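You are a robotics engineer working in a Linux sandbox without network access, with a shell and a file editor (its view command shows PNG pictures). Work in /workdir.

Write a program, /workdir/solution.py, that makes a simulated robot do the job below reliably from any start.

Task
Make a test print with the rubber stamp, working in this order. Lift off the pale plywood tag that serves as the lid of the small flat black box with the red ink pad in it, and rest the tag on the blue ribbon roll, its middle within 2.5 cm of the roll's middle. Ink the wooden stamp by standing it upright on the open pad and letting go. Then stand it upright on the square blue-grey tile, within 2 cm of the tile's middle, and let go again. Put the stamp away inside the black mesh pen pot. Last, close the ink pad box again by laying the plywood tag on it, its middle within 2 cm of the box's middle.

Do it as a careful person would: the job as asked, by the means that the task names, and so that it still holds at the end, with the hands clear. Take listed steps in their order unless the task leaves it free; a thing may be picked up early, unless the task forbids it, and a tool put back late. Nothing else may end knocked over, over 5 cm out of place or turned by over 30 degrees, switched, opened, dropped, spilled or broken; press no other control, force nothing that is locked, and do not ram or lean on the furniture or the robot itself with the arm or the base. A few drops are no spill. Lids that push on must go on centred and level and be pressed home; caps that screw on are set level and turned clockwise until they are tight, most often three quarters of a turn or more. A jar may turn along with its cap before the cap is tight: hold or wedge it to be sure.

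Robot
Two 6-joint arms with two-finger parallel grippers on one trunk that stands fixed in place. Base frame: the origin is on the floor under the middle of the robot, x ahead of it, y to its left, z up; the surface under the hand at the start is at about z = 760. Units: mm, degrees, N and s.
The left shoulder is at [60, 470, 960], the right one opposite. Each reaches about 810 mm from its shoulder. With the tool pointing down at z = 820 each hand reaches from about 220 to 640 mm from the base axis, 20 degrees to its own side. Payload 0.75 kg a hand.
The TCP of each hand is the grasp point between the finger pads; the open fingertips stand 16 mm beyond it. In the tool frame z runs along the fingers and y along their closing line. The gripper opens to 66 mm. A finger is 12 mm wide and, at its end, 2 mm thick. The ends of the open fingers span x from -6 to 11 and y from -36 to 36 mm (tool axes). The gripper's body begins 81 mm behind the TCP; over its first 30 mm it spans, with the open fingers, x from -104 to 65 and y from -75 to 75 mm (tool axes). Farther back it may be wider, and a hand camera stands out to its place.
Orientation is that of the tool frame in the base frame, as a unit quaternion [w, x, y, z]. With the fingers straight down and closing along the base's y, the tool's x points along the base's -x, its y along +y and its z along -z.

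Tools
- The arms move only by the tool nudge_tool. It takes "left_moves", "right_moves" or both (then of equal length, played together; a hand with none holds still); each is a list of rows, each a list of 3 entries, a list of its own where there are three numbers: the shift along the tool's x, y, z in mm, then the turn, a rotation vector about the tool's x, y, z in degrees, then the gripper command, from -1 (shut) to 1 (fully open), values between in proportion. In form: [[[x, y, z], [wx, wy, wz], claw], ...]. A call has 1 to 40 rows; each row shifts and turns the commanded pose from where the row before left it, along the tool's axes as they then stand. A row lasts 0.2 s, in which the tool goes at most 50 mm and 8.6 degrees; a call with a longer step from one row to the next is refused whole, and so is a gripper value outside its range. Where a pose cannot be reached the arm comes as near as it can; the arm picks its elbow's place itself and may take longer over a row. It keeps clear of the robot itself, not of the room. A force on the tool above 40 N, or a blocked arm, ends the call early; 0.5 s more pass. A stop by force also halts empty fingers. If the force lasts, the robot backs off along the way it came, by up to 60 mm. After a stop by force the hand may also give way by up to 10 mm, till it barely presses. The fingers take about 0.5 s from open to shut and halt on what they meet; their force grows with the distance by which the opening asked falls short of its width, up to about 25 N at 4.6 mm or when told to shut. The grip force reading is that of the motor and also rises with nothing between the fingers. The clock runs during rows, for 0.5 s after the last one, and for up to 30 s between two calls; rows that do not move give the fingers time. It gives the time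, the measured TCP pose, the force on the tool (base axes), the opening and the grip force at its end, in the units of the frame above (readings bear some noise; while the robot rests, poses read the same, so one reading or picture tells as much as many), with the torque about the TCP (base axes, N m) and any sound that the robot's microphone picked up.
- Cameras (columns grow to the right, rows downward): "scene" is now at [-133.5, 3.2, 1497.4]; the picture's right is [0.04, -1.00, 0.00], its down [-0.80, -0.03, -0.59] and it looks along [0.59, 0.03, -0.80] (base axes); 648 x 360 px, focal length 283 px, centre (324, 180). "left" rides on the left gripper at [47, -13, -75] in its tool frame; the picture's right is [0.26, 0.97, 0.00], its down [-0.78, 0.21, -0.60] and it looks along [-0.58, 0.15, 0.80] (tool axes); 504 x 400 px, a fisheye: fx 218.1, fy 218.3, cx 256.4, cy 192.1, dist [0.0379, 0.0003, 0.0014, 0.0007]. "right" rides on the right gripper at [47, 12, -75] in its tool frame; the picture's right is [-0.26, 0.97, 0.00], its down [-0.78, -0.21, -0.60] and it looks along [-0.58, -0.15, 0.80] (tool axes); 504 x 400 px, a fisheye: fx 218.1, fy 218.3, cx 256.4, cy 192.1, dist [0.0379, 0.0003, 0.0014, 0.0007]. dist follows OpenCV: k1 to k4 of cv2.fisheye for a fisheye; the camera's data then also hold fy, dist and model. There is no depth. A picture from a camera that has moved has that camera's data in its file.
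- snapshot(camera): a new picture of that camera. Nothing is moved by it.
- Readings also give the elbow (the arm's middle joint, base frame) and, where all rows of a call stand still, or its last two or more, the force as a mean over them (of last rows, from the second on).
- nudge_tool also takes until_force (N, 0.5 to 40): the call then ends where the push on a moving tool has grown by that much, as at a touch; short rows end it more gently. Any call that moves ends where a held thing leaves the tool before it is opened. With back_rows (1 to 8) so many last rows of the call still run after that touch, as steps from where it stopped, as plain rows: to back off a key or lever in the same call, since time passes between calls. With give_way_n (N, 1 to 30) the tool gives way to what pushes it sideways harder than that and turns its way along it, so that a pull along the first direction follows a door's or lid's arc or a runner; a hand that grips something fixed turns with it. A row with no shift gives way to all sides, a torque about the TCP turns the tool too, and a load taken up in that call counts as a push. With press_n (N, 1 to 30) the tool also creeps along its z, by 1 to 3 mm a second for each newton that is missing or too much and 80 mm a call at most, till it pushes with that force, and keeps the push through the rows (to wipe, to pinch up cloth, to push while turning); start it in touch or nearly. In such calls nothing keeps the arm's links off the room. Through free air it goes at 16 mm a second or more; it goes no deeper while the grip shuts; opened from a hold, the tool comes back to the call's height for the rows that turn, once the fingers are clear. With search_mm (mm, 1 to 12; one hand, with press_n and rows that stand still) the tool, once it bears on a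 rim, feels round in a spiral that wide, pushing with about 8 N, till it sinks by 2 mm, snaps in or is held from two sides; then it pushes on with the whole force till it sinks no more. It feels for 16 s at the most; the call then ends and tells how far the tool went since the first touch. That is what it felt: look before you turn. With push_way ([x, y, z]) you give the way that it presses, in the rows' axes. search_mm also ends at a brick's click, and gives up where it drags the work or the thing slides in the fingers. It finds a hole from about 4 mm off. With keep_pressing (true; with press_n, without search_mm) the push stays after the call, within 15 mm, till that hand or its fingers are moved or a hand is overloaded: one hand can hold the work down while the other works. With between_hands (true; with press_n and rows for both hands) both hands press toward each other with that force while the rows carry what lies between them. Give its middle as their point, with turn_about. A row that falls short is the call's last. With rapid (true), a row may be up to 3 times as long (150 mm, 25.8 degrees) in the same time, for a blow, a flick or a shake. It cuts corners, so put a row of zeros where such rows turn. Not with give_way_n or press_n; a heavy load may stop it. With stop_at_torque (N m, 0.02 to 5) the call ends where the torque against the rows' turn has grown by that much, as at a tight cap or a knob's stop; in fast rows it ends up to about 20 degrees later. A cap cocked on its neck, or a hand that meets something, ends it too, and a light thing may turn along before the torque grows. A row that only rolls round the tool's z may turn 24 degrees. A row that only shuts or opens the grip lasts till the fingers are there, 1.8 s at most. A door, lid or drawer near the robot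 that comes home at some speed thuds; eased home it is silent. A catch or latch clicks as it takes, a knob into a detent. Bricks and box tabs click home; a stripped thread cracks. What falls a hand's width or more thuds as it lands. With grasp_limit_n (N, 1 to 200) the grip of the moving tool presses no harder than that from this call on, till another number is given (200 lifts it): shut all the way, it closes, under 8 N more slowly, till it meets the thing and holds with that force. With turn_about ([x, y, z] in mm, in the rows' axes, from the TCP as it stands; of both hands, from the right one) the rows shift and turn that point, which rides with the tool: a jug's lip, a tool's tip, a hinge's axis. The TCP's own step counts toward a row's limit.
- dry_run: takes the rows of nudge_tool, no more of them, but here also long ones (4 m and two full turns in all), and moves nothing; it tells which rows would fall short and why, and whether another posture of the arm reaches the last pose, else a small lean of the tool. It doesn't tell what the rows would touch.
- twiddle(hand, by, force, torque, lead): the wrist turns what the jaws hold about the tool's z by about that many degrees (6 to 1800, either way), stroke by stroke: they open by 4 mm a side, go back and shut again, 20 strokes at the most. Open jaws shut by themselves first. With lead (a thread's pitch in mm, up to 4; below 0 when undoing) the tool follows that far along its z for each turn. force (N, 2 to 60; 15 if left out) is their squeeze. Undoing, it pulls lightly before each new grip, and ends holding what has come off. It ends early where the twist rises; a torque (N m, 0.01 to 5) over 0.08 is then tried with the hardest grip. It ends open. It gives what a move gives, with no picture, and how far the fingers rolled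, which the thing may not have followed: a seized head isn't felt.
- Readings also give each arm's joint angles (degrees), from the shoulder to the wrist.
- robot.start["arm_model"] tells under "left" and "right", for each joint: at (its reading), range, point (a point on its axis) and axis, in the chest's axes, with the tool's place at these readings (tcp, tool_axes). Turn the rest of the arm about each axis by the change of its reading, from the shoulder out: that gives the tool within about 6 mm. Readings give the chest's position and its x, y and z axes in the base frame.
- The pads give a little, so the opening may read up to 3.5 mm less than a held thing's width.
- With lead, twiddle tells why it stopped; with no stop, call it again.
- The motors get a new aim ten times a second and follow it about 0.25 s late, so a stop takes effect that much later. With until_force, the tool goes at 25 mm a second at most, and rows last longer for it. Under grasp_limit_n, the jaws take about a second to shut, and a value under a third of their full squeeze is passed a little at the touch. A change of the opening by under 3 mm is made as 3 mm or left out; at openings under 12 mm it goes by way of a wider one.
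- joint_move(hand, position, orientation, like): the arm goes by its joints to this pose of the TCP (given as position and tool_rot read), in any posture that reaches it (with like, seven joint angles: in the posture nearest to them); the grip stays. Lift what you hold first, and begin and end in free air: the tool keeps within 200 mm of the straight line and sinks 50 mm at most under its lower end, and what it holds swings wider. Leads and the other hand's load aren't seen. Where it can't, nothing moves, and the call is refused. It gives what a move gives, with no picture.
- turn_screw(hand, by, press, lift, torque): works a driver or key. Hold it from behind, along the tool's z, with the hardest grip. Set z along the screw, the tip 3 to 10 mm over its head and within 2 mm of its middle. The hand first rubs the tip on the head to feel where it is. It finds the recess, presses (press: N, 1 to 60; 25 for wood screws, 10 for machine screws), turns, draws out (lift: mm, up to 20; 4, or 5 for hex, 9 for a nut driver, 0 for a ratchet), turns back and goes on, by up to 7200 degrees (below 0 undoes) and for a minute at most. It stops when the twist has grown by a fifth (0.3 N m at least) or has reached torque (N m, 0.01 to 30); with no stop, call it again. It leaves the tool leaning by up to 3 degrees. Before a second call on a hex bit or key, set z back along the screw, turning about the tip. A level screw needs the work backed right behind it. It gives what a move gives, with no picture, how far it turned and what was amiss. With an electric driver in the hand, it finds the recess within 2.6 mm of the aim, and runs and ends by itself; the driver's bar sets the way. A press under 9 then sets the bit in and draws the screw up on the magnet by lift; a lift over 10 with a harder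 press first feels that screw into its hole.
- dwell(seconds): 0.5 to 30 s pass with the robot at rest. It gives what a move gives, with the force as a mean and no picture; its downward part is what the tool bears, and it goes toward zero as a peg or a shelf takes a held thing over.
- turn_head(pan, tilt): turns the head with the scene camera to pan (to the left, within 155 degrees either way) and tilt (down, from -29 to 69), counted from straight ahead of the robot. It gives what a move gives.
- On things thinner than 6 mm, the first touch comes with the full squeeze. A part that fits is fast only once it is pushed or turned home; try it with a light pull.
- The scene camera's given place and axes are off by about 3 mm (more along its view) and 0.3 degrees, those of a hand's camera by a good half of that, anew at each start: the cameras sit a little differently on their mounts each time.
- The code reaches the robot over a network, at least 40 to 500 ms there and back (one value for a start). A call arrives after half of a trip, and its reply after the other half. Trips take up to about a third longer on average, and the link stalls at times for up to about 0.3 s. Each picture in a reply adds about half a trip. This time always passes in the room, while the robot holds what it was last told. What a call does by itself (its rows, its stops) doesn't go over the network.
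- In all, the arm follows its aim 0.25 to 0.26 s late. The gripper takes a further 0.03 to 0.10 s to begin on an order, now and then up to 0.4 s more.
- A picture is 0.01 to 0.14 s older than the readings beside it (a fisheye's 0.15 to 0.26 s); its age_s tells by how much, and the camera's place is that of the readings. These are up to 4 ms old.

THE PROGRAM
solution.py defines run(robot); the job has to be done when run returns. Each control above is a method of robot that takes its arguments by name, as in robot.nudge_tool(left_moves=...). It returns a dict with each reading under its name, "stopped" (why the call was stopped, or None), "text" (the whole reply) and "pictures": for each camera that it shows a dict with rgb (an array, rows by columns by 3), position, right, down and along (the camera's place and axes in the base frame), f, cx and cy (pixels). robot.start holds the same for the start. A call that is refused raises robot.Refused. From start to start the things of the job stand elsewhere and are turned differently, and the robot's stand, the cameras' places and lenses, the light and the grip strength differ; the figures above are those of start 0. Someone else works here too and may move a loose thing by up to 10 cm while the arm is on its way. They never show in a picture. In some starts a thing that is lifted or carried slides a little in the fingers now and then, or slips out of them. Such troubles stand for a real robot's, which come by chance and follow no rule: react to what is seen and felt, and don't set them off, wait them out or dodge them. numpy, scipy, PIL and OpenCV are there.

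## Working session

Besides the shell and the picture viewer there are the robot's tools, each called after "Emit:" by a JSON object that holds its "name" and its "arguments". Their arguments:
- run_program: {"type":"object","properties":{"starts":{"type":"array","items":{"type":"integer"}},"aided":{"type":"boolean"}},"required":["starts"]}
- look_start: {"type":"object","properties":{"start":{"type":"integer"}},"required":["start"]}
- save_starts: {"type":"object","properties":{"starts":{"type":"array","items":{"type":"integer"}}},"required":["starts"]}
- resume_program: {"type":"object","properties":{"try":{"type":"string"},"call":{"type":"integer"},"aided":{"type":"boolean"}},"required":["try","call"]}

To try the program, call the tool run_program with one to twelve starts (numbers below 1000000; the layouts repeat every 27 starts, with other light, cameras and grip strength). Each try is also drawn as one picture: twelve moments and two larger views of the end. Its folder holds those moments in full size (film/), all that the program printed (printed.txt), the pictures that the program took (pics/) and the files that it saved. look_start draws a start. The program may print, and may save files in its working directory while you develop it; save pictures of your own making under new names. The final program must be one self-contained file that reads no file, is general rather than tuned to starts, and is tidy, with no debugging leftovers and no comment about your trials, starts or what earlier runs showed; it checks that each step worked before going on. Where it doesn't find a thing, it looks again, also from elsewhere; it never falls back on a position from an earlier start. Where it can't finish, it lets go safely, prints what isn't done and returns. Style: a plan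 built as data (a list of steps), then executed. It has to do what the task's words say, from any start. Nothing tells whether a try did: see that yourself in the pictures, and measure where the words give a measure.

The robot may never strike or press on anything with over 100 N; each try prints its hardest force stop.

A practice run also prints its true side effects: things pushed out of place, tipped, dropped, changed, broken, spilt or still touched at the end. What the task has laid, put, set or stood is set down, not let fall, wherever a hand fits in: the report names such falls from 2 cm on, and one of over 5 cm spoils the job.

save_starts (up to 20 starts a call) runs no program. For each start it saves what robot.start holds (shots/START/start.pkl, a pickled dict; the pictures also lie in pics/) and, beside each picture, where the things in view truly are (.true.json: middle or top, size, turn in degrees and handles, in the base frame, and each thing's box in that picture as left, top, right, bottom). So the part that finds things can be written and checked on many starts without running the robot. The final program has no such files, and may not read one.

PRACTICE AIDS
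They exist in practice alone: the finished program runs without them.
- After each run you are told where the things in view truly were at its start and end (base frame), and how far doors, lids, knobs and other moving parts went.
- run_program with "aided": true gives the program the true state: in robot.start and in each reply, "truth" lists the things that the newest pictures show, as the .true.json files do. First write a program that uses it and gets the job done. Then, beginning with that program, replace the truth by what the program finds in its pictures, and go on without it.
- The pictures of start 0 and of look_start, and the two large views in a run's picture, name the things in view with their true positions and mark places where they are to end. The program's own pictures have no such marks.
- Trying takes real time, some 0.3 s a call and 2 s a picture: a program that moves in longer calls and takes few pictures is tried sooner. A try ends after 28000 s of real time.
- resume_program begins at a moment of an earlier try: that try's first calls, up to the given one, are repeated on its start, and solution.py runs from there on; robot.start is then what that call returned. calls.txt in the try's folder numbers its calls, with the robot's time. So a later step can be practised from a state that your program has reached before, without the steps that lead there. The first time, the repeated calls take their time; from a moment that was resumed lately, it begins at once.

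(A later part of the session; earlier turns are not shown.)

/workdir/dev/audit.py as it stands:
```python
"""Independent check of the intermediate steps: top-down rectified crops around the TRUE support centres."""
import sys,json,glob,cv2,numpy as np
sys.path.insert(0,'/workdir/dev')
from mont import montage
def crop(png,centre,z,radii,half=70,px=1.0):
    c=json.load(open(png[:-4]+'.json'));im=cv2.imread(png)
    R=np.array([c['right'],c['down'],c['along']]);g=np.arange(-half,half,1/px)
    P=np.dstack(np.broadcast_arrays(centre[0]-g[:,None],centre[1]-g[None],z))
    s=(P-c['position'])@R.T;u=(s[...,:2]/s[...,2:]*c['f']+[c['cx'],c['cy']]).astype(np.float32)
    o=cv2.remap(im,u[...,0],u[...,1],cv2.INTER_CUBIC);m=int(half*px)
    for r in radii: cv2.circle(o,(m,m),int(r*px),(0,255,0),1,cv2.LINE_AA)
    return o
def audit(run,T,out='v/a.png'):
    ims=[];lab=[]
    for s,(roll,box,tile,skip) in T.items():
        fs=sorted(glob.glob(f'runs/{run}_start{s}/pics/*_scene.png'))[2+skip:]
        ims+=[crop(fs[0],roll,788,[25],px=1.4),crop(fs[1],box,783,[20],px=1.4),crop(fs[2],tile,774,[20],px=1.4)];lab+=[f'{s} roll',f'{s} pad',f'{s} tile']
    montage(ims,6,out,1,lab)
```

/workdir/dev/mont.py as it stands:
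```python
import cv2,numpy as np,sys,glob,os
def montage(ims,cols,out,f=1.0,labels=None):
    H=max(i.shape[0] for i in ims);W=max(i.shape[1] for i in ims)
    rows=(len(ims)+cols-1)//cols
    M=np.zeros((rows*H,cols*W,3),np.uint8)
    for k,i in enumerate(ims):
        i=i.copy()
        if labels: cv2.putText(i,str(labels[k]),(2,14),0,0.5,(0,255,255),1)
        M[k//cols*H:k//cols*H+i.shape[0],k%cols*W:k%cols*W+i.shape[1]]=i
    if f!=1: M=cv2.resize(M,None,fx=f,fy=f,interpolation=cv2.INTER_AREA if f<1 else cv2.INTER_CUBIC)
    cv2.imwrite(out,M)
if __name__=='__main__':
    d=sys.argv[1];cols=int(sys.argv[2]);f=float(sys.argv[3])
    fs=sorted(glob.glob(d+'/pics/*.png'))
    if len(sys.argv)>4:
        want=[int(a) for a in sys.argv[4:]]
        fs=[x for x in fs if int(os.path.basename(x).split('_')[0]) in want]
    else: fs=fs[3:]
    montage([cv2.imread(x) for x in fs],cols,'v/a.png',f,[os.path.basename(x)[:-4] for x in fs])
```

View /workdir/v/a.png

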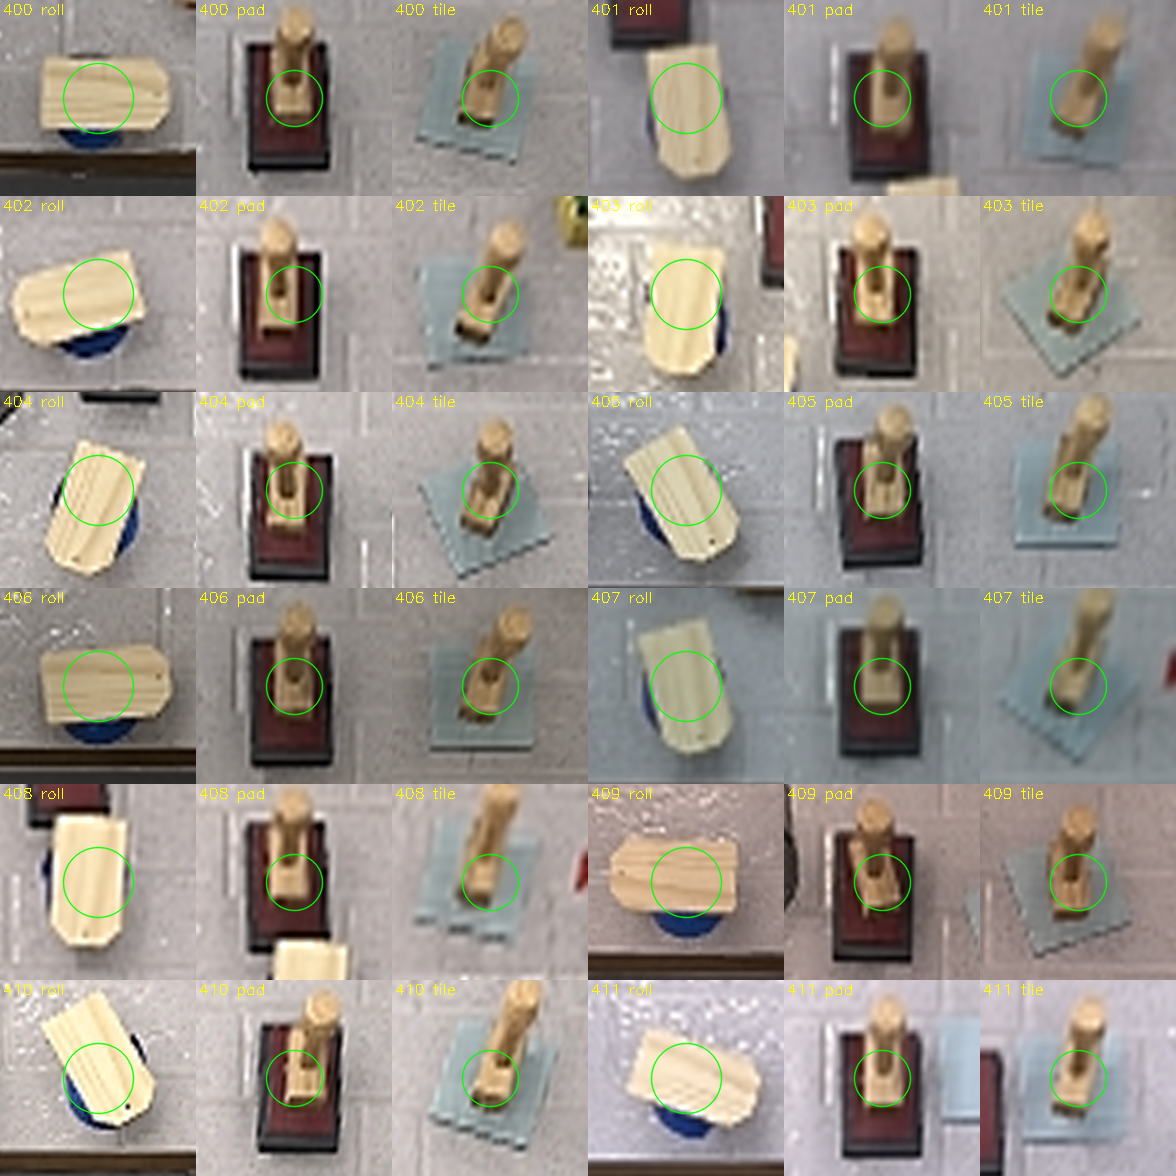

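Emit:
{"name": "run_program", "arguments": {"starts": [412,413,414,415,416,417,418,419,420,421,422,423], "aided": false}}

```text
start 412: the program ran to its end; ended at 383 s after 273 calls; force stops 0; side effects: none; picture: runs/031_start412/film.png
truly, at the start (base frame, mm): plywood gift tag middle [430.0, 50.0, 776.0], turned 0.0 degrees; ribbon roll middle [269.0, 42.0, 772.0], turned 5.0 degrees; rubber stamp middle [241.0, -89.0, 792.0], turned -90.0 degrees; ink pad middle [430.0, 50.0, 767.0], turned 0.0 degrees; drip tile middle [368.0, -144.0, 763.0], turned 18.0 degrees; pen pot middle [352.0, 261.0, 809.0], turned -14.0 degrees; ribbon end middle [289.0, 61.0, 773.0], its own corners [[298.0, 44.0, 760.0], [276.0, 74.0, 760.0], [276.0, 74.0, 785.0], [298.0, 44.0, 785.0]], 17% lying open; sponge middle [545.0, -280.0, 776.0]; ribbon offcut middle [576.0, -198.0, 761.0], its own corners [[560.0, -188.0, 762.0], [566.0, -208.0, 762.0], [590.0, -203.0, 761.0], [588.0, -195.0, 761.0]], 100% lying open; flower heart middle [526.0, 479.0, 766.0], turned -7.0 degrees; ribbon flower middle [618.0, 244.0, 775.0], turned -90.0 degrees; flower heart middle [566.0, 448.0, 766.0], turned 0.0 degrees; lamp head middle [762.0, 337.0, 1133.0], turned to 0.0 degrees (shut 0.0, open 55.0); ribbon petal middle [675.0, 161.0, 762.0], its own corners [[674.0, 173.0, 761.0], [667.0, 156.0, 762.0], [678.0, 153.0, 761.0], [684.0, 166.0, 761.0]], 100% lying open; ribbon petal middle [697.0, 165.0, 762.0], its own corners [[684.0, 171.0, 760.0], [695.0, 155.0, 762.0], [708.0, 159.0, 766.0], [695.0, 178.0, 763.0]], 100% lying open
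truly, at the end (base frame, mm): plywood gift tag middle [427.0, 56.0, 776.0], turned 1.0 degrees; ribbon roll middle [269.0, 42.0, 772.0], turned 5.0 degrees; rubber stamp middle [357.0, 256.0, 796.0], turned 90.0 degrees; ink pad middle [427.0, 57.0, 767.0], turned 1.0 degrees; drip tile middle [370.0, -142.0, 763.0], turned 18.0 degrees; pen pot middle [352.0, 261.0, 809.0], turned -13.0 degrees; flower heart middle [526.0, 479.0, 766.0], turned -7.0 degrees; sponge middle [545.0, -280.0, 776.0]; flower heart middle [566.0, 448.0, 766.0], turned 0.0 degrees; finished flower middle [621.0, 635.0, 868.0], turned -90.0 degrees; ribbon flower middle [618.0, 244.0, 775.0], turned -90.0 degrees
truly, parts that move: lamp head turns from 0 (shut) to 55 (open) degrees: 0 at the start, 0 to 0 on the way, 0 at the end
Done: lift the tag off the box and rest it on the ribbon roll
Done: ink the stamp by standing it on the pad
Done: stand the stamp on the tile
Done: put the stamp into the pen pot
Done: close the box with the tag

start 413: the program ran to its end; ended at 303 s after 271 calls; force stops 0; side effects: none; picture: runs/031_start413/film.png
truly, at the start (base frame, mm): plywood gift tag middle [430.0, -50.0, 776.0], turned 0.0 degrees; ribbon roll middle [292.0, 28.0, 772.0], turned -163.0 degrees; rubber stamp middle [370.0, -178.0, 792.0], turned -90.0 degrees; ink pad middle [430.0, -50.0, 767.0], turned 0.0 degrees; drip tile middle [464.0, -181.0, 763.0], turned -134.0 degrees; pen pot middle [380.0, 171.0, 809.0], turned -109.0 degrees; ribbon end middle [276.0, 5.0, 773.0], its own corners [[264.0, 20.0, 760.0], [291.0, -5.0, 760.0], [292.0, -5.0, 785.0], [264.0, 20.0, 785.0]], 17% lying open; ribbon offcut middle [576.0, -298.0, 761.0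], its own corners [[560.0, -288.0, 762.0], [566.0, -308.0, 762.0], [590.0, -303.0, 761.0], [588.0, -295.0, 761.0]], 100% lying open; sponge middle [545.0, -380.0, 776.0]; ribbon flower middle [618.0, 144.0, 775.0], turned -90.0 degrees; flower heart middle [526.0, 379.0, 766.0], turned -7.0 degrees; flower heart middle [566.0, 348.0, 766.0], turned 0.0 degrees; ribbon petal middle [675.0, 61.0, 762.0], its own corners [[674.0, 73.0, 761.0], [667.0, 56.0, 762.0], [678.0, 53.0, 761.0], [684.0, 66.0, 761.0]], 100% lying open; hot glue stick middle [658.0, -395.0, 767.0], turned 0.0 degrees; ribbon petal middle [697.0, 65.0, 762.0], its own corners [[684.0, 71.0, 760.0], [695.0, 55.0, 762.0], [708.0, 59.0, 766.0], [695.0, 78.0, 763.0]], 100% lying open
truly, at the end (base frame, mm): plywood gift tag middle [430.0, -50.0, 776.0], turned 2.0 degrees; ribbon roll middle [292.0, 28.0, 772.0], turned -163.0 degrees; rubber stamp middle [379.0, 170.0, 796.0], turned 33.0 degrees; ink pad middle [430.0, -50.0, 767.0], turned 1.0 degrees; drip tile middle [465.0, -181.0, 763.0], turned -134.0 degrees; pen pot middle [377.0, 173.0, 809.0], turned -108.0 degrees; flower heart middle [526.0, 379.0, 766.0], turned -7.0 degrees; sponge middle [545.0, -380.0, 776.0]; glued petal middle [615.0, 516.0, 966.0], its own corners [[607.0, 519.0, 958.0], [606.0, 513.0, 978.0], [623.0, 512.0, 979.0], [624.0, 518.0, 959.0]], 40% lying open; finished flower middle [621.0, 535.0, 868.0], turned -90.0 degrees; flower heart middle [566.0, 348.0, 766.0], turned 0.0 degrees; glued petal middle [636.0, 535.0, 967.0], its own corners [[633.0, 527.0, 959.0], [639.0, 527.0, 979.0], [638.0, 543.0, 979.0], [633.0, 543.0, 959.0]], 38% lying open; ribbon offcut middle [576.0, -298.0, 761.0], its own corners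 [[560.0, -288.0, 762.0], [566.0, -308.0, 762.0], [590.0, -303.0, 761.0], [588.0, -295.0, 761.0]], 100% lying open; ribbon offcut middle [611.0, 444.0, 761.0], its own corners [[614.0, 461.0, 762.0], [602.0, 453.0, 762.0], [610.0, 429.0, 761.0], [615.0, 432.0, 761.0]], 100% lying open; hot glue stick middle [658.0, -395.0, 767.0], turned 0.0 degrees; hot glue stick middle [672.0, -395.0, 767.0], turned 0.0 degrees
Done: lift the tag off the box and rest it on the ribbon roll
Done: ink the stamp by standing it on the pad
Done: stand the stamp on the tile
Done: put the stamp into the pen pot
Done: close the box with the tag

start 414: the program ran to its end; ended at 322 s after 293 calls; force stops 0; side effects: none; picture: runs/031_start414/film.png
truly, at the start (base frame, mm): plywood gift tag middle [430.0, 50.0, 776.0], turned 0.0 degrees; ribbon roll middle [295.0, 114.0, 772.0], turned -79.0 degrees; rubber stamp middle [327.0, -77.0, 792.0], turned -90.0 degrees; ink pad middle [430.0, 50.0, 767.0], turned 0.0 degrees; drip tile middle [499.0, -64.0, 763.0], turned -36.0 degrees; pen pot middle [438.0, 308.0, 809.0], turned 45.0 degrees; ribbon end middle [316.0, 96.0, 773.0], its own corners [[301.0, 85.0, 760.0], [328.0, 110.0, 760.0], [328.0, 111.0, 785.0], [301.0, 85.0, 785.0]], 15% lying open; ribbon offcut middle [576.0, -198.0, 761.0], its own corners [[560.0, -188.0, 762.0], [566.0, -208.0, 762.0], [590.0, -203.0, 761.0], [588.0, -195.0, 761.0]], 100% lying open; sponge middle [545.0, -280.0, 776.0]; ribbon flower middle [618.0, 244.0, 775.0], turned -90.0 degrees
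truly, at the end (base frame, mm): plywood gift tag middle [430.0, 56.0, 776.0], turned -1.0 degrees; ribbon roll middle [295.0, 114.0, 772.0], turned -79.0 degrees; rubber stamp middle [437.0, 312.0, 796.0], turned 27.0 degrees; ink pad middle [431.0, 58.0, 767.0], turned 0.0 degrees; drip tile middle [499.0, -64.0, 763.0], turned -36.0 degrees; pen pot middle [435.0, 309.0, 809.0], turned 46.0 degrees; flower heart middle [526.0, 479.0, 766.0], turned -7.0 degrees; sponge middle [545.0, -280.0, 776.0]; flower heart middle [566.0, 448.0, 766.0], turned 0.0 degrees; ribbon end middle [316.0, 96.0, 773.0], its own corners [[301.0, 85.0, 760.0], [328.0, 110.0, 760.0], [328.0, 111.0, 785.0], [301.0, 85.0, 785.0]], 17% lying open; finished flower middle [621.0, 635.0, 868.0], turned -90.0 degrees; glued petal middle [636.0, 635.0, 967.0], its own corners [[633.0, 627.0, 959.0], [639.0, 627.0, 979.0], [638.0, 643.0, 979.0], [633.0, 643.0, 959.0]], 38% lying open; hot glue stick middle [658.0, -295.0, 767.0], turned 0.0 degrees; ribbon flower middle [618.0, 244.0, 775.0], turned -90.0 degrees; hot glue stick middle [672.0, -295.0, 767.0], turned 0.0 degrees
truly, parts that move: lamp head turns from 0 (shut) to 55 (open) degrees: 0 at the start, 0 to 0 on the way, 0 at the end
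Setback: the tag slipped out of the fingers
Done: lift the tag off the box and rest it on the ribbon roll
Done: ink the stamp by standing it on the pad
Done: stand the stamp on the tile
Done: put the stamp into the pen pot
Done: close the box with the tag

start 415: the program ran to its end; ended at 343 s after 279 calls; force stops 0; side effects: none; picture: runs/031_start415/film.png
truly, at the start (base frame, mm): plywood gift tag middle [430.0, -100.0, 776.0], turned 0.0 degrees; ribbon roll middle [266.0, 50.0, 772.0], turned 175.0 degrees; rubber stamp middle [410.0, -195.0, 792.0], turned -90.0 degrees; ink pad middle [430.0, -100.0, 767.0], turned 0.0 degrees; drip tile middle [582.0, -218.0, 763.0], turned -80.0 degrees; pen pot middle [429.0, 94.0, 809.0], turned -80.0 degrees; ribbon end middle [243.0, 35.0, 773.0], its own corners [[237.0, 52.0, 760.0], [253.0, 19.0, 760.0], [254.0, 20.0, 785.0], [237.0, 52.0, 785.0]], 15% lying open
truly, at the end (base frame, mm): plywood gift tag middle [427.0, -104.0, 776.0], turned 2.0 degrees; ribbon roll middle [266.0, 50.0, 772.0], turned 175.0 degrees; rubber stamp middle [426.0, 96.0, 796.0], turned 6.0 degrees; ink pad middle [428.0, -105.0, 767.0], turned 1.0 degrees; drip tile middle [583.0, -219.0, 763.0], turned -80.0 degrees; pen pot middle [426.0, 96.0, 809.0], turned -80.0 degrees; sponge middle [545.0, -430.0, 776.0]; flower heart middle [526.0, 329.0, 766.0], turned -7.0 degrees; finished flower middle [621.0, 485.0, 868.0], turned -90.0 degrees; glued petal middle [636.0, 485.0, 967.0], its own corners [[633.0, 477.0, 959.0], [639.0, 477.0, 979.0], [638.0, 493.0, 979.0], [633.0, 493.0, 959.0]], 38% lying open; ribbon offcut middle [576.0, -348.0, 761.0], its own corners [[560.0, -338.0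, 762.0], [566.0, -358.0, 762.0], [590.0, -353.0, 761.0], [588.0, -345.0, 761.0]], 100% lying open; flower heart middle [566.0, 298.0, 766.0], turned 0.0 degrees; hot glue stick middle [658.0, -445.0, 767.0], turned 0.0 degrees; ribbon end middle [243.0, 35.0, 773.0], its own corners [[237.0, 52.0, 760.0], [253.0, 19.0, 760.0], [254.0, 20.0, 785.0], [237.0, 52.0, 785.0]], 15% lying open; hot glue stick middle [672.0, -445.0, 767.0], turned 0.0 degrees
Done: lift the tag off the box and rest it on the ribbon roll
Done: ink the stamp by standing it on the pad
Done: stand the stamp on the tile
Done: put the stamp into the pen pot
Done: close the box with the tag

start 416: the program ran to its end; ended at 278 s after 257 calls; force stops 0; side effects: none; picture: runs/031_start416/film.png
truly, at the start (base frame, mm): plywood gift tag middle [430.0, 0.0, 776.0], turned 0.0 degrees; ribbon roll middle [253.0, 60.0, 772.0], turned -84.0 degrees; rubber stamp middle [323.0, -88.0, 792.0], turned -90.0 degrees; ink pad middle [430.0, 0.0, 767.0], turned 0.0 degrees; drip tile middle [378.0, -198.0, 763.0], turned 84.0 degrees; pen pot middle [380.0, 207.0, 809.0], turned -139.0 degrees; ribbon end middle [272.0, 40.0, 773.0], its own corners [[256.0, 31.0, 760.0], [285.0, 53.0, 760.0], [285.0, 54.0, 785.0], [256.0, 31.0, 785.0]], 17% lying open; ribbon offcut middle [576.0, -249.0, 761.0], its own corners [[560.0, -239.0, 762.0], [565.0, -258.0, 762.0], [590.0, -253.0, 761.0], [588.0, -245.0, 761.0]], 100% lying open; sponge middle [545.0, -330.0, 776.0]; ribbon flower middle [618.0, 194.0, 775.0], turned -90.0 degrees; flower heart middle [526.0, 429.0, 766.0], turned -7.0 degrees; flower heart middle [566.0, 398.0, 766.0], turned 0.0 degrees; ribbon petal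 middle [675.0, 111.0, 762.0], its own corners [[674.0, 123.0, 761.0], [667.0, 105.0, 762.0], [679.0, 103.0, 761.0], [684.0, 116.0, 761.0]], 100% lying open
truly, at the end (base frame, mm): plywood gift tag middle [429.0, 5.0, 776.0], turned -4.0 degrees; ribbon roll middle [253.0, 60.0, 772.0], turned -84.0 degrees; rubber stamp middle [376.0, 206.0, 796.0], turned 20.0 degrees; ink pad middle [429.0, 8.0, 767.0], turned -4.0 degrees; drip tile middle [378.0, -198.0, 763.0], turned 84.0 degrees; pen pot middle [380.0, 207.0, 809.0], turned -139.0 degrees; flower heart middle [526.0, 429.0, 766.0], turned -7.0 degrees; sponge middle [545.0, -330.0, 776.0]; glued petal middle [601.0, 561.0, 954.0], its own corners [[598.0, 571.0, 948.0], [589.0, 559.0, 963.0], [603.0, 549.0, 963.0], [612.0, 562.0, 950.0]], 84% lying open; glued petal middle [589.0, 588.0, 954.0], its own corners [[596.0, 596.0, 949.0], [581.0, 597.0, 963.0], [579.0, 581.0, 962.0], [595.0, 579.0, 949.0]], 82% lying open; glued petal middle [597.0, 585.0, 965.0], its own corners [[600.0, 593.0, 958.0], [593.0, 593.0, 977.0], [593.0, 577.0, 977.0], [600.0, 577.0, 958.0]], 44% lying open; flower heart middle [566.0, 398.0, 766.0], turned 0.0 degrees; glued petal middle [605.0, 611.0, 954.0], its own corners [[615.0, 608.0, 949.0], [608.0, 623.0, 962.0], [593.0, 616.0, 962.0], [600.0, 601.0, 949.0]], 83% lying open; glue gun plug middle [570.0, -650.0, 803.0], turned -90.0 degrees; ribbon end middle [273.0, 40.0, 773.0], its own corners [[256.0, 31.0, 760.0], [286.0, 53.0, 760.0], [285.0, 54.0, 785.0], [256.0, 31.0, 785.0]], 17% lying open; hot glue stick middle [658.0, -345.0, 767.0], turned 0.0 degrees
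Done: lift the tag off the box and rest it on the ribbon roll
Done: ink the stamp by standing it on the pad
Done: stand the stamp on the tile
Done: put the stamp into the pen pot
Done: close the box with the tag

start 417: the program ran to its end; ended at 336 s after 277 calls; force stops 0; side effects: none; picture: runs/031_start417/film.png
truly, at the start (base frame, mm): plywood gift tag middle [430.0, -150.0, 776.0], turned 0.0 degrees; ribbon roll middle [301.0, -107.0, 772.0], turned -50.0 degrees; rubber stamp middle [303.0, -206.0, 792.0], turned -90.0 degrees; ink pad middle [430.0, -150.0, 767.0], turned 0.0 degrees; drip tile middle [549.0, -226.0, 763.0], turned 70.0 degrees; pen pot middle [345.0, 127.0, 809.0], turned -5.0 degrees; ribbon end middle [328.0, -113.0, 773.0], its own corners [[320.0, -129.0, 760.0], [332.0, -95.0, 760.0], [331.0, -94.0, 785.0], [320.0, -129.0, 785.0]], 17% lying open; sponge middle [545.0, -480.0, 776.0]; ribbon offcut middle [576.0, -399.0, 761.0], its own corners [[560.0, -389.0, 762.0], [565.0, -408.0, 762.0], [590.0, -403.0, 761.0], [588.0, -395.0, 761.0]], 100% lying open; hot glue stick middle [658.0, -495.0, 767.0], turned 0.0 degrees; hot glue stick middle [672.0, -495.0, 767.0], turned 0.0 degrees; flower heart middle [526.0, 279.0, 766.0], turned -7.0 degrees; glue stick tray middle [680.0, -495.0, 768.0], turned -90.0 degrees; hot glue stick middle [686.0, -495.0, 767.0], turned 0.0 degrees; flower heart middle [566.0, 248.0, 766.0], turned 0.0 degrees; hot glue stick middle [700.0, -495.0, 767.0], turned 0.0 degrees
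truly, at the end (base frame, mm): plywood gift tag middle [430.0, -156.0, 776.0], turned 1.0 degrees; ribbon roll middle [301.0, -107.0, 772.0], turned -50.0 degrees; rubber stamp middle [344.0, 131.0, 796.0], turned -149.0 degrees; ink pad middle [429.0, -155.0, 767.0], turned 2.0 degrees; drip tile middle [549.0, -226.0, 763.0], turned 70.0 degrees; pen pot middle [344.0, 128.0, 809.0], turned -6.0 degrees; glued petal middle [597.0, 435.0, 965.0], its own corners [[600.0, 443.0, 958.0], [593.0, 443.0, 977.0], [593.0, 427.0, 977.0], [600.0, 427.0, 958.0]], 44% lying open; glued petal middle [605.0, 461.0, 954.0], its own corners [[615.0, 458.0, 949.0], [608.0, 473.0, 962.0], [593.0, 466.0, 962.0], [600.0, 451.0, 949.0]], 83% lying open; sponge middle [545.0, -480.0, 776.0]; finished flower middle [621.0, 435.0, 868.0], turned -90.0 degrees; glued petal middle [636.0, 435.0, 967.0], its own corners [[633.0, 427.0, 959.0], [639.0, 427.0, 979.0], [638.0, 443.0, 979.0], [633.0, 443.0, 959.0]], 38% lying open; flower heart middle [526.0, 279.0, 766.0], turned -7.0 degrees; ribbon offcut middle [576.0, -399.0, 761.0], its own corners [[560.0, -389.0, 762.0], [565.0, -408.0, 762.0], [590.0, -403.0, 761.0], [588.0, -395.0, 761.0]], 100% lying open; ribbon end middle [328.0, -113.0, 773.0], its own corners [[320.0, -129.0, 760.0], [332.0, -95.0, 760.0], [331.0, -94.0, 785.0], [320.0, -129.0, 785.0]], 17% lying open; flower heart middle [566.0, 248.0, 766.0], turned 0.0 degrees; hot glue stick middle [658.0, -495.0, 767.0], turned 0.0 degrees
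Done: lift the tag off the box and rest it on the ribbon roll
Done: ink the stamp by standing it on the pad
Done: stand the stamp on the tile
Done: put the stamp into the pen pot
Done: close the box with the tag

start 418: the program ran to its end; ended at 294 s after 273 calls; force stops 0; side effects: none; picture: runs/031_start418/film.png
truly, at the start (base frame, mm): plywood gift tag middle [430.0, 50.0, 776.0], turned 0.0 degrees; ribbon roll middle [307.0, 105.0, 772.0], turned -57.0 degrees; rubber stamp middle [378.0, -145.0, 792.0], turned -90.0 degrees; ink pad middle [430.0, 50.0, 767.0], turned 0.0 degrees; drip tile middle [506.0, -103.0, 763.0], turned -120.0 degrees; pen pot middle [440.0, 281.0, 809.0], turned -135.0 degrees
truly, at the end (base frame, mm): plywood gift tag middle [428.0, 53.0, 776.0], turned -1.0 degrees; ribbon roll middle [307.0, 105.0, 772.0], turned -57.0 degrees; rubber stamp middle [437.0, 283.0, 796.0], turned 30.0 degrees; ink pad middle [429.0, 54.0, 767.0], turned 0.0 degrees; drip tile middle [505.0, -103.0, 763.0], turned -120.0 degrees; pen pot middle [437.0, 281.0, 809.0], turned -136.0 degrees; flower heart middle [526.0, 479.0, 766.0], turned -7.0 degrees; sponge middle [545.0, -280.0, 776.0]; flower heart middle [566.0, 448.0, 766.0], turned 0.0 degrees; ribbon end middle [333.0, 96.0, 773.0], its own corners [[323.0, 81.0, 760.0], [339.0, 113.0, 760.0], [339.0, 114.0, 785.0], [323.0, 81.0, 785.0]], 16% lying open; finished flower middle [621.0, 635.0, 868.0], turned -90.0 degrees; glued petal middle [636.0, 635.0, 967.0], its own corners [[633.0, 627.0, 959.0], [639.0, 627.0, 979.0], [638.0, 643.0, 979.0], [633.0, 643.0, 959.0]], 38% lying open; hot glue stick middle [658.0, -295.0, 767.0], turned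 0.0 degrees
truly, parts that move: lamp head turns from 0 (shut) to 55 (open) degrees: 0 at the start, 0 to 0 on the way, 0 at the end
Done: lift the tag off the box and rest it on the ribbon roll
Done: ink the stamp by standing it on the pad
Done: stand the stamp on the tile
Done: put the stamp into the pen pot
Done: close the box with the tag

start 419: the program ran to its end; ended at 272 s after 279 calls; force stops 0; side effects: none; picture: runs/031_start419/film.png
truly, at the start (base frame, mm): plywood gift tag middle [430.0, -50.0, 776.0], turned 0.0 degrees; ribbon roll middle [269.0, 87.0, 772.0], turned 150.0 degrees; rubber stamp middle [267.0, -93.0, 792.0], turned -90.0 degrees; ink pad middle [430.0, -50.0, 767.0], turned 0.0 degrees; drip tile middle [485.0, -227.0, 763.0], turned 154.0 degrees; pen pot middle [379.0, 76.0, 809.0], turned -48.0 degrees; ribbon end middle [241.0, 83.0, 773.0], its own corners [[244.0, 102.0, 760.0], [244.0, 65.0, 760.0], [245.0, 65.0, 785.0], [244.0, 102.0, 785.0]], 18% lying open; ribbon flower middle [618.0, 144.0, 775.0], turned -90.0 degrees; flower heart middle [526.0, 379.0, 766.0], turned -7.0 degrees; flower heart middle [566.0, 348.0, 766.0], turned 0.0 degrees; ribbon petal middle [675.0, 61.0, 762.0], its own corners [[674.0, 73.0, 761.0], [667.0, 55.0, 762.0], [679.0, 53.0, 761.0], [684.0, 66.0, 761.0]], 100% lying open
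truly, at the end (base frame, mm): plywood gift tag middle [430.0, -55.0, 776.0], turned 3.0 degrees; ribbon roll middle [269.0, 87.0, 772.0], turned 150.0 degrees; rubber stamp middle [381.0, 82.0, 796.0], turned -150.0 degrees; ink pad middle [430.0, -55.0, 767.0], turned 2.0 degrees; drip tile middle [485.0, -227.0, 763.0], turned 155.0 degrees; pen pot middle [381.0, 75.0, 809.0], turned -46.0 degrees; flower heart middle [526.0, 379.0, 766.0], turned -7.0 degrees; sponge middle [545.0, -380.0, 776.0]; flower heart middle [566.0, 348.0, 766.0], turned 0.0 degrees; glued petal middle [636.0, 535.0, 967.0], its own corners [[633.0, 527.0, 959.0], [639.0, 527.0, 979.0], [638.0, 543.0, 979.0], [633.0, 543.0, 959.0]], 38% lying open; ribbon offcut middle [576.0, -299.0, 761.0], its own corners [[560.0, -289.0, 762.0], [565.0, -308.0, 762.0], [590.0, -303.0, 761.0], [588.0, -295.0, 761.0]], 100% lying open; ribbon end middle [241.0, 83.0, 773.0], its own corners [[244.0, 102.0, 760.0], [244.0, 65.0, 760.0], [245.0, 65.0, 785.0], [244.0, 102.0, 785.0]], 18% lying open; hot glue stick middle [658.0, -395.0, 767.0], turned 0.0 degrees; hot glue stick middle [672.0, -395.0, 767.0], turned 0.0 degrees; glue gun plug middle [570.0, -700.0, 803.0], turned -90.0 degrees; glue stick tray middle [680.0, -395.0, 768.0], turned -90.0 degrees
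Done: lift the tag off the box and rest it on the ribbon roll
Done: ink the stamp by standing it on the pad
Done: stand the stamp on the tile
Done: put the stamp into the pen pot
Done: close the box with the tag

start 420: the program ran to its end; ended at 266 s after 275 calls; force stops 0; side effects: none; picture: runs/031_start420/film.png
truly, at the start (base frame, mm): plywood gift tag middle [430.0, 50.0, 776.0], turned 0.0 degrees; ribbon roll middle [309.0, 88.0, 772.0], turned 63.0 degrees; rubber stamp middle [362.0, -133.0, 792.0], turned -90.0 degrees; ink pad middle [430.0, 50.0, 767.0], turned 0.0 degrees; drip tile middle [533.0, 4.0, 763.0], turned -86.0 degrees; pen pot middle [432.0, 315.0, 809.0], turned -56.0 degrees; ribbon end middle [303.0, 115.0, 773.0], its own corners [[322.0, 114.0, 760.0], [285.0, 111.0, 760.0], [285.0, 111.0, 785.0], [322.0, 114.0, 785.0]], 16% lying open; ribbon offcut middle [576.0, -198.0, 761.0], its own corners [[560.0, -188.0, 762.0], [566.0, -208.0, 762.0], [590.0, -203.0, 761.0], [588.0, -195.0, 761.0]], 100% lying open; sponge middle [545.0, -280.0, 776.0]
truly, at the end (base frame, mm): plywood gift tag middle [427.0, 53.0, 776.0], turned -2.0 degrees; ribbon roll middle [309.0, 88.0, 772.0], turned 63.0 degrees; rubber stamp middle [430.0, 317.0, 796.0], turned -33.0 degrees; ink pad middle [426.0, 54.0, 767.0], turned -2.0 degrees; drip tile middle [532.0, 4.0, 763.0], turned -86.0 degrees; pen pot middle [430.0, 316.0, 809.0], turned -56.0 degrees; flower heart middle [526.0, 479.0, 766.0], turned -7.0 degrees; ribbon end middle [303.0, 115.0, 773.0], its own corners [[322.0, 114.0, 760.0], [285.0, 111.0, 760.0], [285.0, 111.0, 785.0], [322.0, 114.0, 785.0]], 15% lying open; sponge middle [545.0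, -280.0, 776.0]; flower heart middle [566.0, 448.0, 766.0], turned 0.0 degrees; glued petal middle [615.0, 616.0, 966.0], its own corners [[607.0, 619.0, 958.0], [606.0, 613.0, 978.0], [623.0, 612.0, 979.0], [624.0, 618.0, 959.0]], 40% lying open; finished flower middle [621.0, 635.0, 868.0], turned -90.0 degrees; glued petal middle [636.0, 635.0, 967.0], its own corners [[633.0, 627.0, 959.0], [639.0, 627.0, 979.0], [638.0, 643.0, 979.0], [633.0, 643.0, 959.0]], 38% lying open
Done: lift the tag off the box and rest it on the ribbon roll
Done: ink the stamp by standing it on the pad
Done: stand the stamp on the tile
Done: put the stamp into the pen pot
Done: close the box with the tag

start 421: the program ran to its end; ended at 350 s after 282 calls; force stops 0; side effects: none; picture: runs/031_start421/film.png
truly, at the start (base frame, mm): plywood gift tag middle [430.0, -50.0, 776.0], turned 0.0 degrees; ribbon roll middle [329.0, 55.0, 772.0], turned -51.0 degrees; rubber stamp middle [322.0, -202.0, 792.0], turned -90.0 degrees; ink pad middle [430.0, -50.0, 767.0], turned 0.0 degrees; drip tile middle [423.0, -227.0, 763.0], turned -77.0 degrees; pen pot middle [451.0, 182.0, 809.0], turned -143.0 degrees; ribbon end middle [356.0, 49.0, 773.0], its own corners [[347.0, 32.0, 760.0], [360.0, 67.0, 760.0], [360.0, 67.0, 785.0], [347.0, 32.0, 785.0]], 16% lying open; ribbon offcut middle [576.0, -299.0, 761.0], its own corners [[560.0, -289.0, 762.0], [565.0, -308.0, 762.0], [590.0, -303.0, 761.0], [588.0, -295.0, 761.0]], 100% lying open; sponge middle [545.0, -380.0, 776.0]
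truly, at the end (base frame, mm): plywood gift tag middle [430.0, -52.0, 776.0], turned 1.0 degrees; ribbon roll middle [329.0, 55.0, 772.0], turned -51.0 degrees; rubber stamp middle [447.0, 190.0, 796.0], turned -155.0 degrees; ink pad middle [430.0, -52.0, 767.0], turned 1.0 degrees; drip tile middle [423.0, -227.0, 763.0], turned -77.0 degrees; pen pot middle [448.0, 183.0, 809.0], turned -144.0 degrees; flower heart middle [526.0, 379.0, 766.0], turned -7.0 degrees; sponge middle [545.0, -380.0, 776.0]; flower heart middle [566.0, 348.0, 766.0], turned 0.0 degrees; ribbon offcut middle [576.0, -299.0, 761.0], its own corners [[560.0, -289.0, 762.0], [565.0, -308.0, 762.0], [590.0, -303.0, 761.0], [588.0, -295.0, 761.0]], 100% lying open; ribbon end middle [356.0, 49.0, 773.0], its own corners [[347.0, 32.0, 760.0], [360.0, 67.0, 760.0], [360.0, 67.0, 785.0], [347.0, 32.0, 785.0]], 16% lying open; hot glue stick middle [658.0, -395.0, 767.0], turned 0.0 degrees; hot glue stick middle [672.0, -395.0, 767.0], turned 0.0 degrees; glue gun plug middle [570.0, -700.0, 803.0], turned -90.0 degrees; glue stick tray middle [680.0, -395.0, 768.0], turned -90.0 degrees
truly, parts that move: lamp head turns from 0 (shut) to 55 (open) degrees: 0 at the start, 0 to 0 on the way, 0 at the end
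Done: lift the tag off the box and rest it on the ribbon roll
Done: ink the stamp by standing it on the pad
Done: stand the stamp on the tile
Done: put the stamp into the pen pot
Done: close the box with the tag

start 422: the program ran to its end; ended at 261 s after 273 calls; force stops 0; side effects: none; picture: runs/031_start422/film.png
truly, at the start (base frame, mm): plywood gift tag middle [430.0, -50.0, 776.0], turned 0.0 degrees; ribbon roll middle [300.0, -49.0, 772.0], turned 169.0 degrees; rubber stamp middle [333.0, -207.0, 792.0], turned -90.0 degrees; ink pad middle [430.0, -50.0, 767.0], turned 0.0 degrees; drip tile middle [585.0, -229.0, 763.0], turned 36.0 degrees; pen pot middle [374.0, 156.0, 809.0], turned -166.0 degrees; ribbon end middle [275.0, -62.0, 773.0], its own corners [[271.0, -44.0, 760.0], [284.0, -78.0, 760.0], [285.0, -78.0, 785.0], [271.0, -44.0, 785.0]], 16% lying open; ribbon offcut middle [576.0, -299.0, 761.0], its own corners [[560.0, -289.0, 762.0], [565.0, -308.0, 762.0], [590.0, -303.0, 761.0], [588.0, -295.0, 761.0]], 100% lying open; sponge middle [545.0, -380.0, 776.0]
truly, at the end (base frame, mm): plywood gift tag middle [429.0, -56.0, 776.0], turned 2.0 degrees; ribbon roll middle [300.0, -49.0, 772.0], turned 169.0 degrees; rubber stamp middle [370.0, 157.0, 796.0], turned 53.0 degrees; ink pad middle [429.0, -54.0, 767.0], turned 1.0 degrees; drip tile middle [585.0, -229.0, 763.0], turned 36.0 degrees; pen pot middle [373.0, 158.0, 809.0], turned -166.0 degrees; flower heart middle [526.0, 379.0, 766.0], turned -7.0 degrees; sponge middle [545.0, -380.0, 776.0]; finished flower middle [621.0, 535.0, 868.0], turned -90.0 degrees; glued petal middle [636.0, 535.0, 967.0], its own corners [[633.0, 527.0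, 959.0], [639.0, 527.0, 979.0], [638.0, 543.0, 979.0], [633.0, 543.0, 959.0]], 38% lying open; flower heart middle [566.0, 348.0, 766.0], turned 0.0 degrees; ribbon offcut middle [576.0, -299.0, 761.0], its own corners [[560.0, -289.0, 762.0], [565.0, -308.0, 762.0], [590.0, -303.0, 761.0], [588.0, -295.0, 761.0]], 100% lying open; ribbon offcut middle [611.0, 444.0, 761.0], its own corners [[615.0, 461.0, 762.0], [602.0, 453.0, 762.0], [610.0, 429.0, 761.0], [616.0, 432.0, 761.0]], 100% lying open; ribbon end middle [275.0, -62.0, 773.0], its own corners [[271.0, -44.0, 760.0], [284.0, -78.0, 760.0], [285.0, -78.0, 785.0], [271.0, -44.0, 785.0]], 15% lying open; hot glue stick middle [658.0, -395.0, 767.0], turned 0.0 degrees; hot glue stick middle [672.0, -395.0, 767.0], turned 0.0 degrees
Done: lift the tag off the box and rest it on the ribbon roll
Done: ink the stamp by standing it on the pad
Done: stand the stamp on the tile
Done: put the stamp into the pen pot
Done: close the box with the tag

start 423: the program ran to its end; ended at 313 s after 275 calls; force stops 0; side effects: none; picture: runs/031_start423/film.png
truly, at the start (base frame, mm): plywood gift tag middle [430.0, 0.0, 776.0], turned 0.0 degrees; ribbon roll middle [301.0, 67.0, 772.0], turned -12.0 degrees; rubber stamp middle [363.0, -166.0, 792.0], turned -90.0 degrees; ink pad middle [430.0, 0.0, 767.0], turned 0.0 degrees; drip tile middle [461.0, -168.0, 763.0], turned 38.0 degrees; pen pot middle [377.0, 277.0, 809.0], turned -172.0 degrees; ribbon end middle [326.0, 79.0, 773.0], its own corners [[329.0, 61.0, 760.0], [318.0, 96.0, 760.0], [317.0, 96.0, 785.0], [329.0, 61.0, 785.0]], 15% lying open; ribbon offcut middle [576.0, -248.0, 761.0], its own corners [[560.0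, -238.0, 762.0], [566.0, -258.0, 762.0], [590.0, -253.0, 761.0], [588.0, -245.0, 761.0]], 100% lying open; sponge middle [545.0, -330.0, 776.0]
truly, at the end (base frame, mm): plywood gift tag middle [429.0, 8.0, 776.0], turned -3.0 degrees; ribbon roll middle [301.0, 67.0, 772.0], turned -12.0 degrees; rubber stamp middle [374.0, 278.0, 796.0], turned 55.0 degrees; ink pad middle [428.0, 9.0, 767.0], turned -3.0 degrees; drip tile middle [461.0, -168.0, 763.0], turned 38.0 degrees; pen pot middle [373.0, 278.0, 809.0], turned -172.0 degrees; flower heart middle [526.0, 429.0, 766.0], turned -7.0 degrees; sponge middle [545.0, -330.0, 776.0]; flower heart middle [566.0, 398.0, 766.0], turned 0.0 degrees; finished flower middle [621.0, 585.0, 868.0], turned -90.0 degrees; ribbon end middle [326.0, 79.0, 773.0], its own corners [[329.0, 61.0, 760.0], [318.0, 96.0, 760.0], [317.0, 96.0, 785.0], [329.0, 61.0, 785.0]], 16% lying open; hot glue stick middle [658.0, -345.0, 767.0], turned 0.0 degrees
truly, parts that move: lamp head turns from 0 (shut) to 55 (open) degrees: 0 at the start, 0 to 0 on the way, 0 at the end
Done: lift the tag off the box and rest it on the ribbon roll
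Done: ink the stamp by standing it on the pad
Done: stand the stamp on the tile
Done: put the stamp into the pen pot
Done: close the box with the tag
```

```bash
cd /workdir && cmp solution.py runs/031_start423/solution.py && cmp solution.py runs/030_start400/solution.py && echo "same file" && cp solution.py dev/final_v4.py
for s in $(seq 412 423); do echo $s $(ls runs/031_start$s/pics | grep scene.png | cut -c1-3); done
cat > /tmp/a31.py <<'E'
import sys;sys.path.insert(0,'/workdir/dev')
from audit import *
audit('031',{412:((269,42),(430,50),(368,-144),0),413:((292,28),(430,-50),(464,-181),0),414:((295,114),(430,50),(499,-64),1),415:((266,50),(430,-100),(582,-218),0),
416:((253,60),(430,0),(378,-198),0),417:((301,-107),(430,-150),(549,-226),0),418:((307,105),(430,50),(506,-103),0),419:((269,87),(430,-50),(485,-227),0),
420:((309,88),(430,50),(533,4),0),421:((329,55),(430,-50),(423,-227),0),422:((300,-49),(430,-50),(585,-229),0),423:((301,67),(430,0),(461,-168),0)})
E
python /tmp/a31.py
```

```text
same file
412 000 007 054 106 157 207 265 310
413 000 007 054 104 155 207 258 303
414 000 007 038 087 134 184 229 282 326
415 000 007 055 109 160 212 268 315
416 000 007 052 100 147 195 249 290
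417 000 007 055 108 159 213 267 311
418 000 007 056 108 159 207 261 306
419 000 007 056 110 160 209 265 310
420 000 007 060 112 163 209 263 307
421 000 007 055 108 157 207 261 317
422 000 007 058 108 159 207 261 306
423 000 007 059 110 165 212 264 309
```

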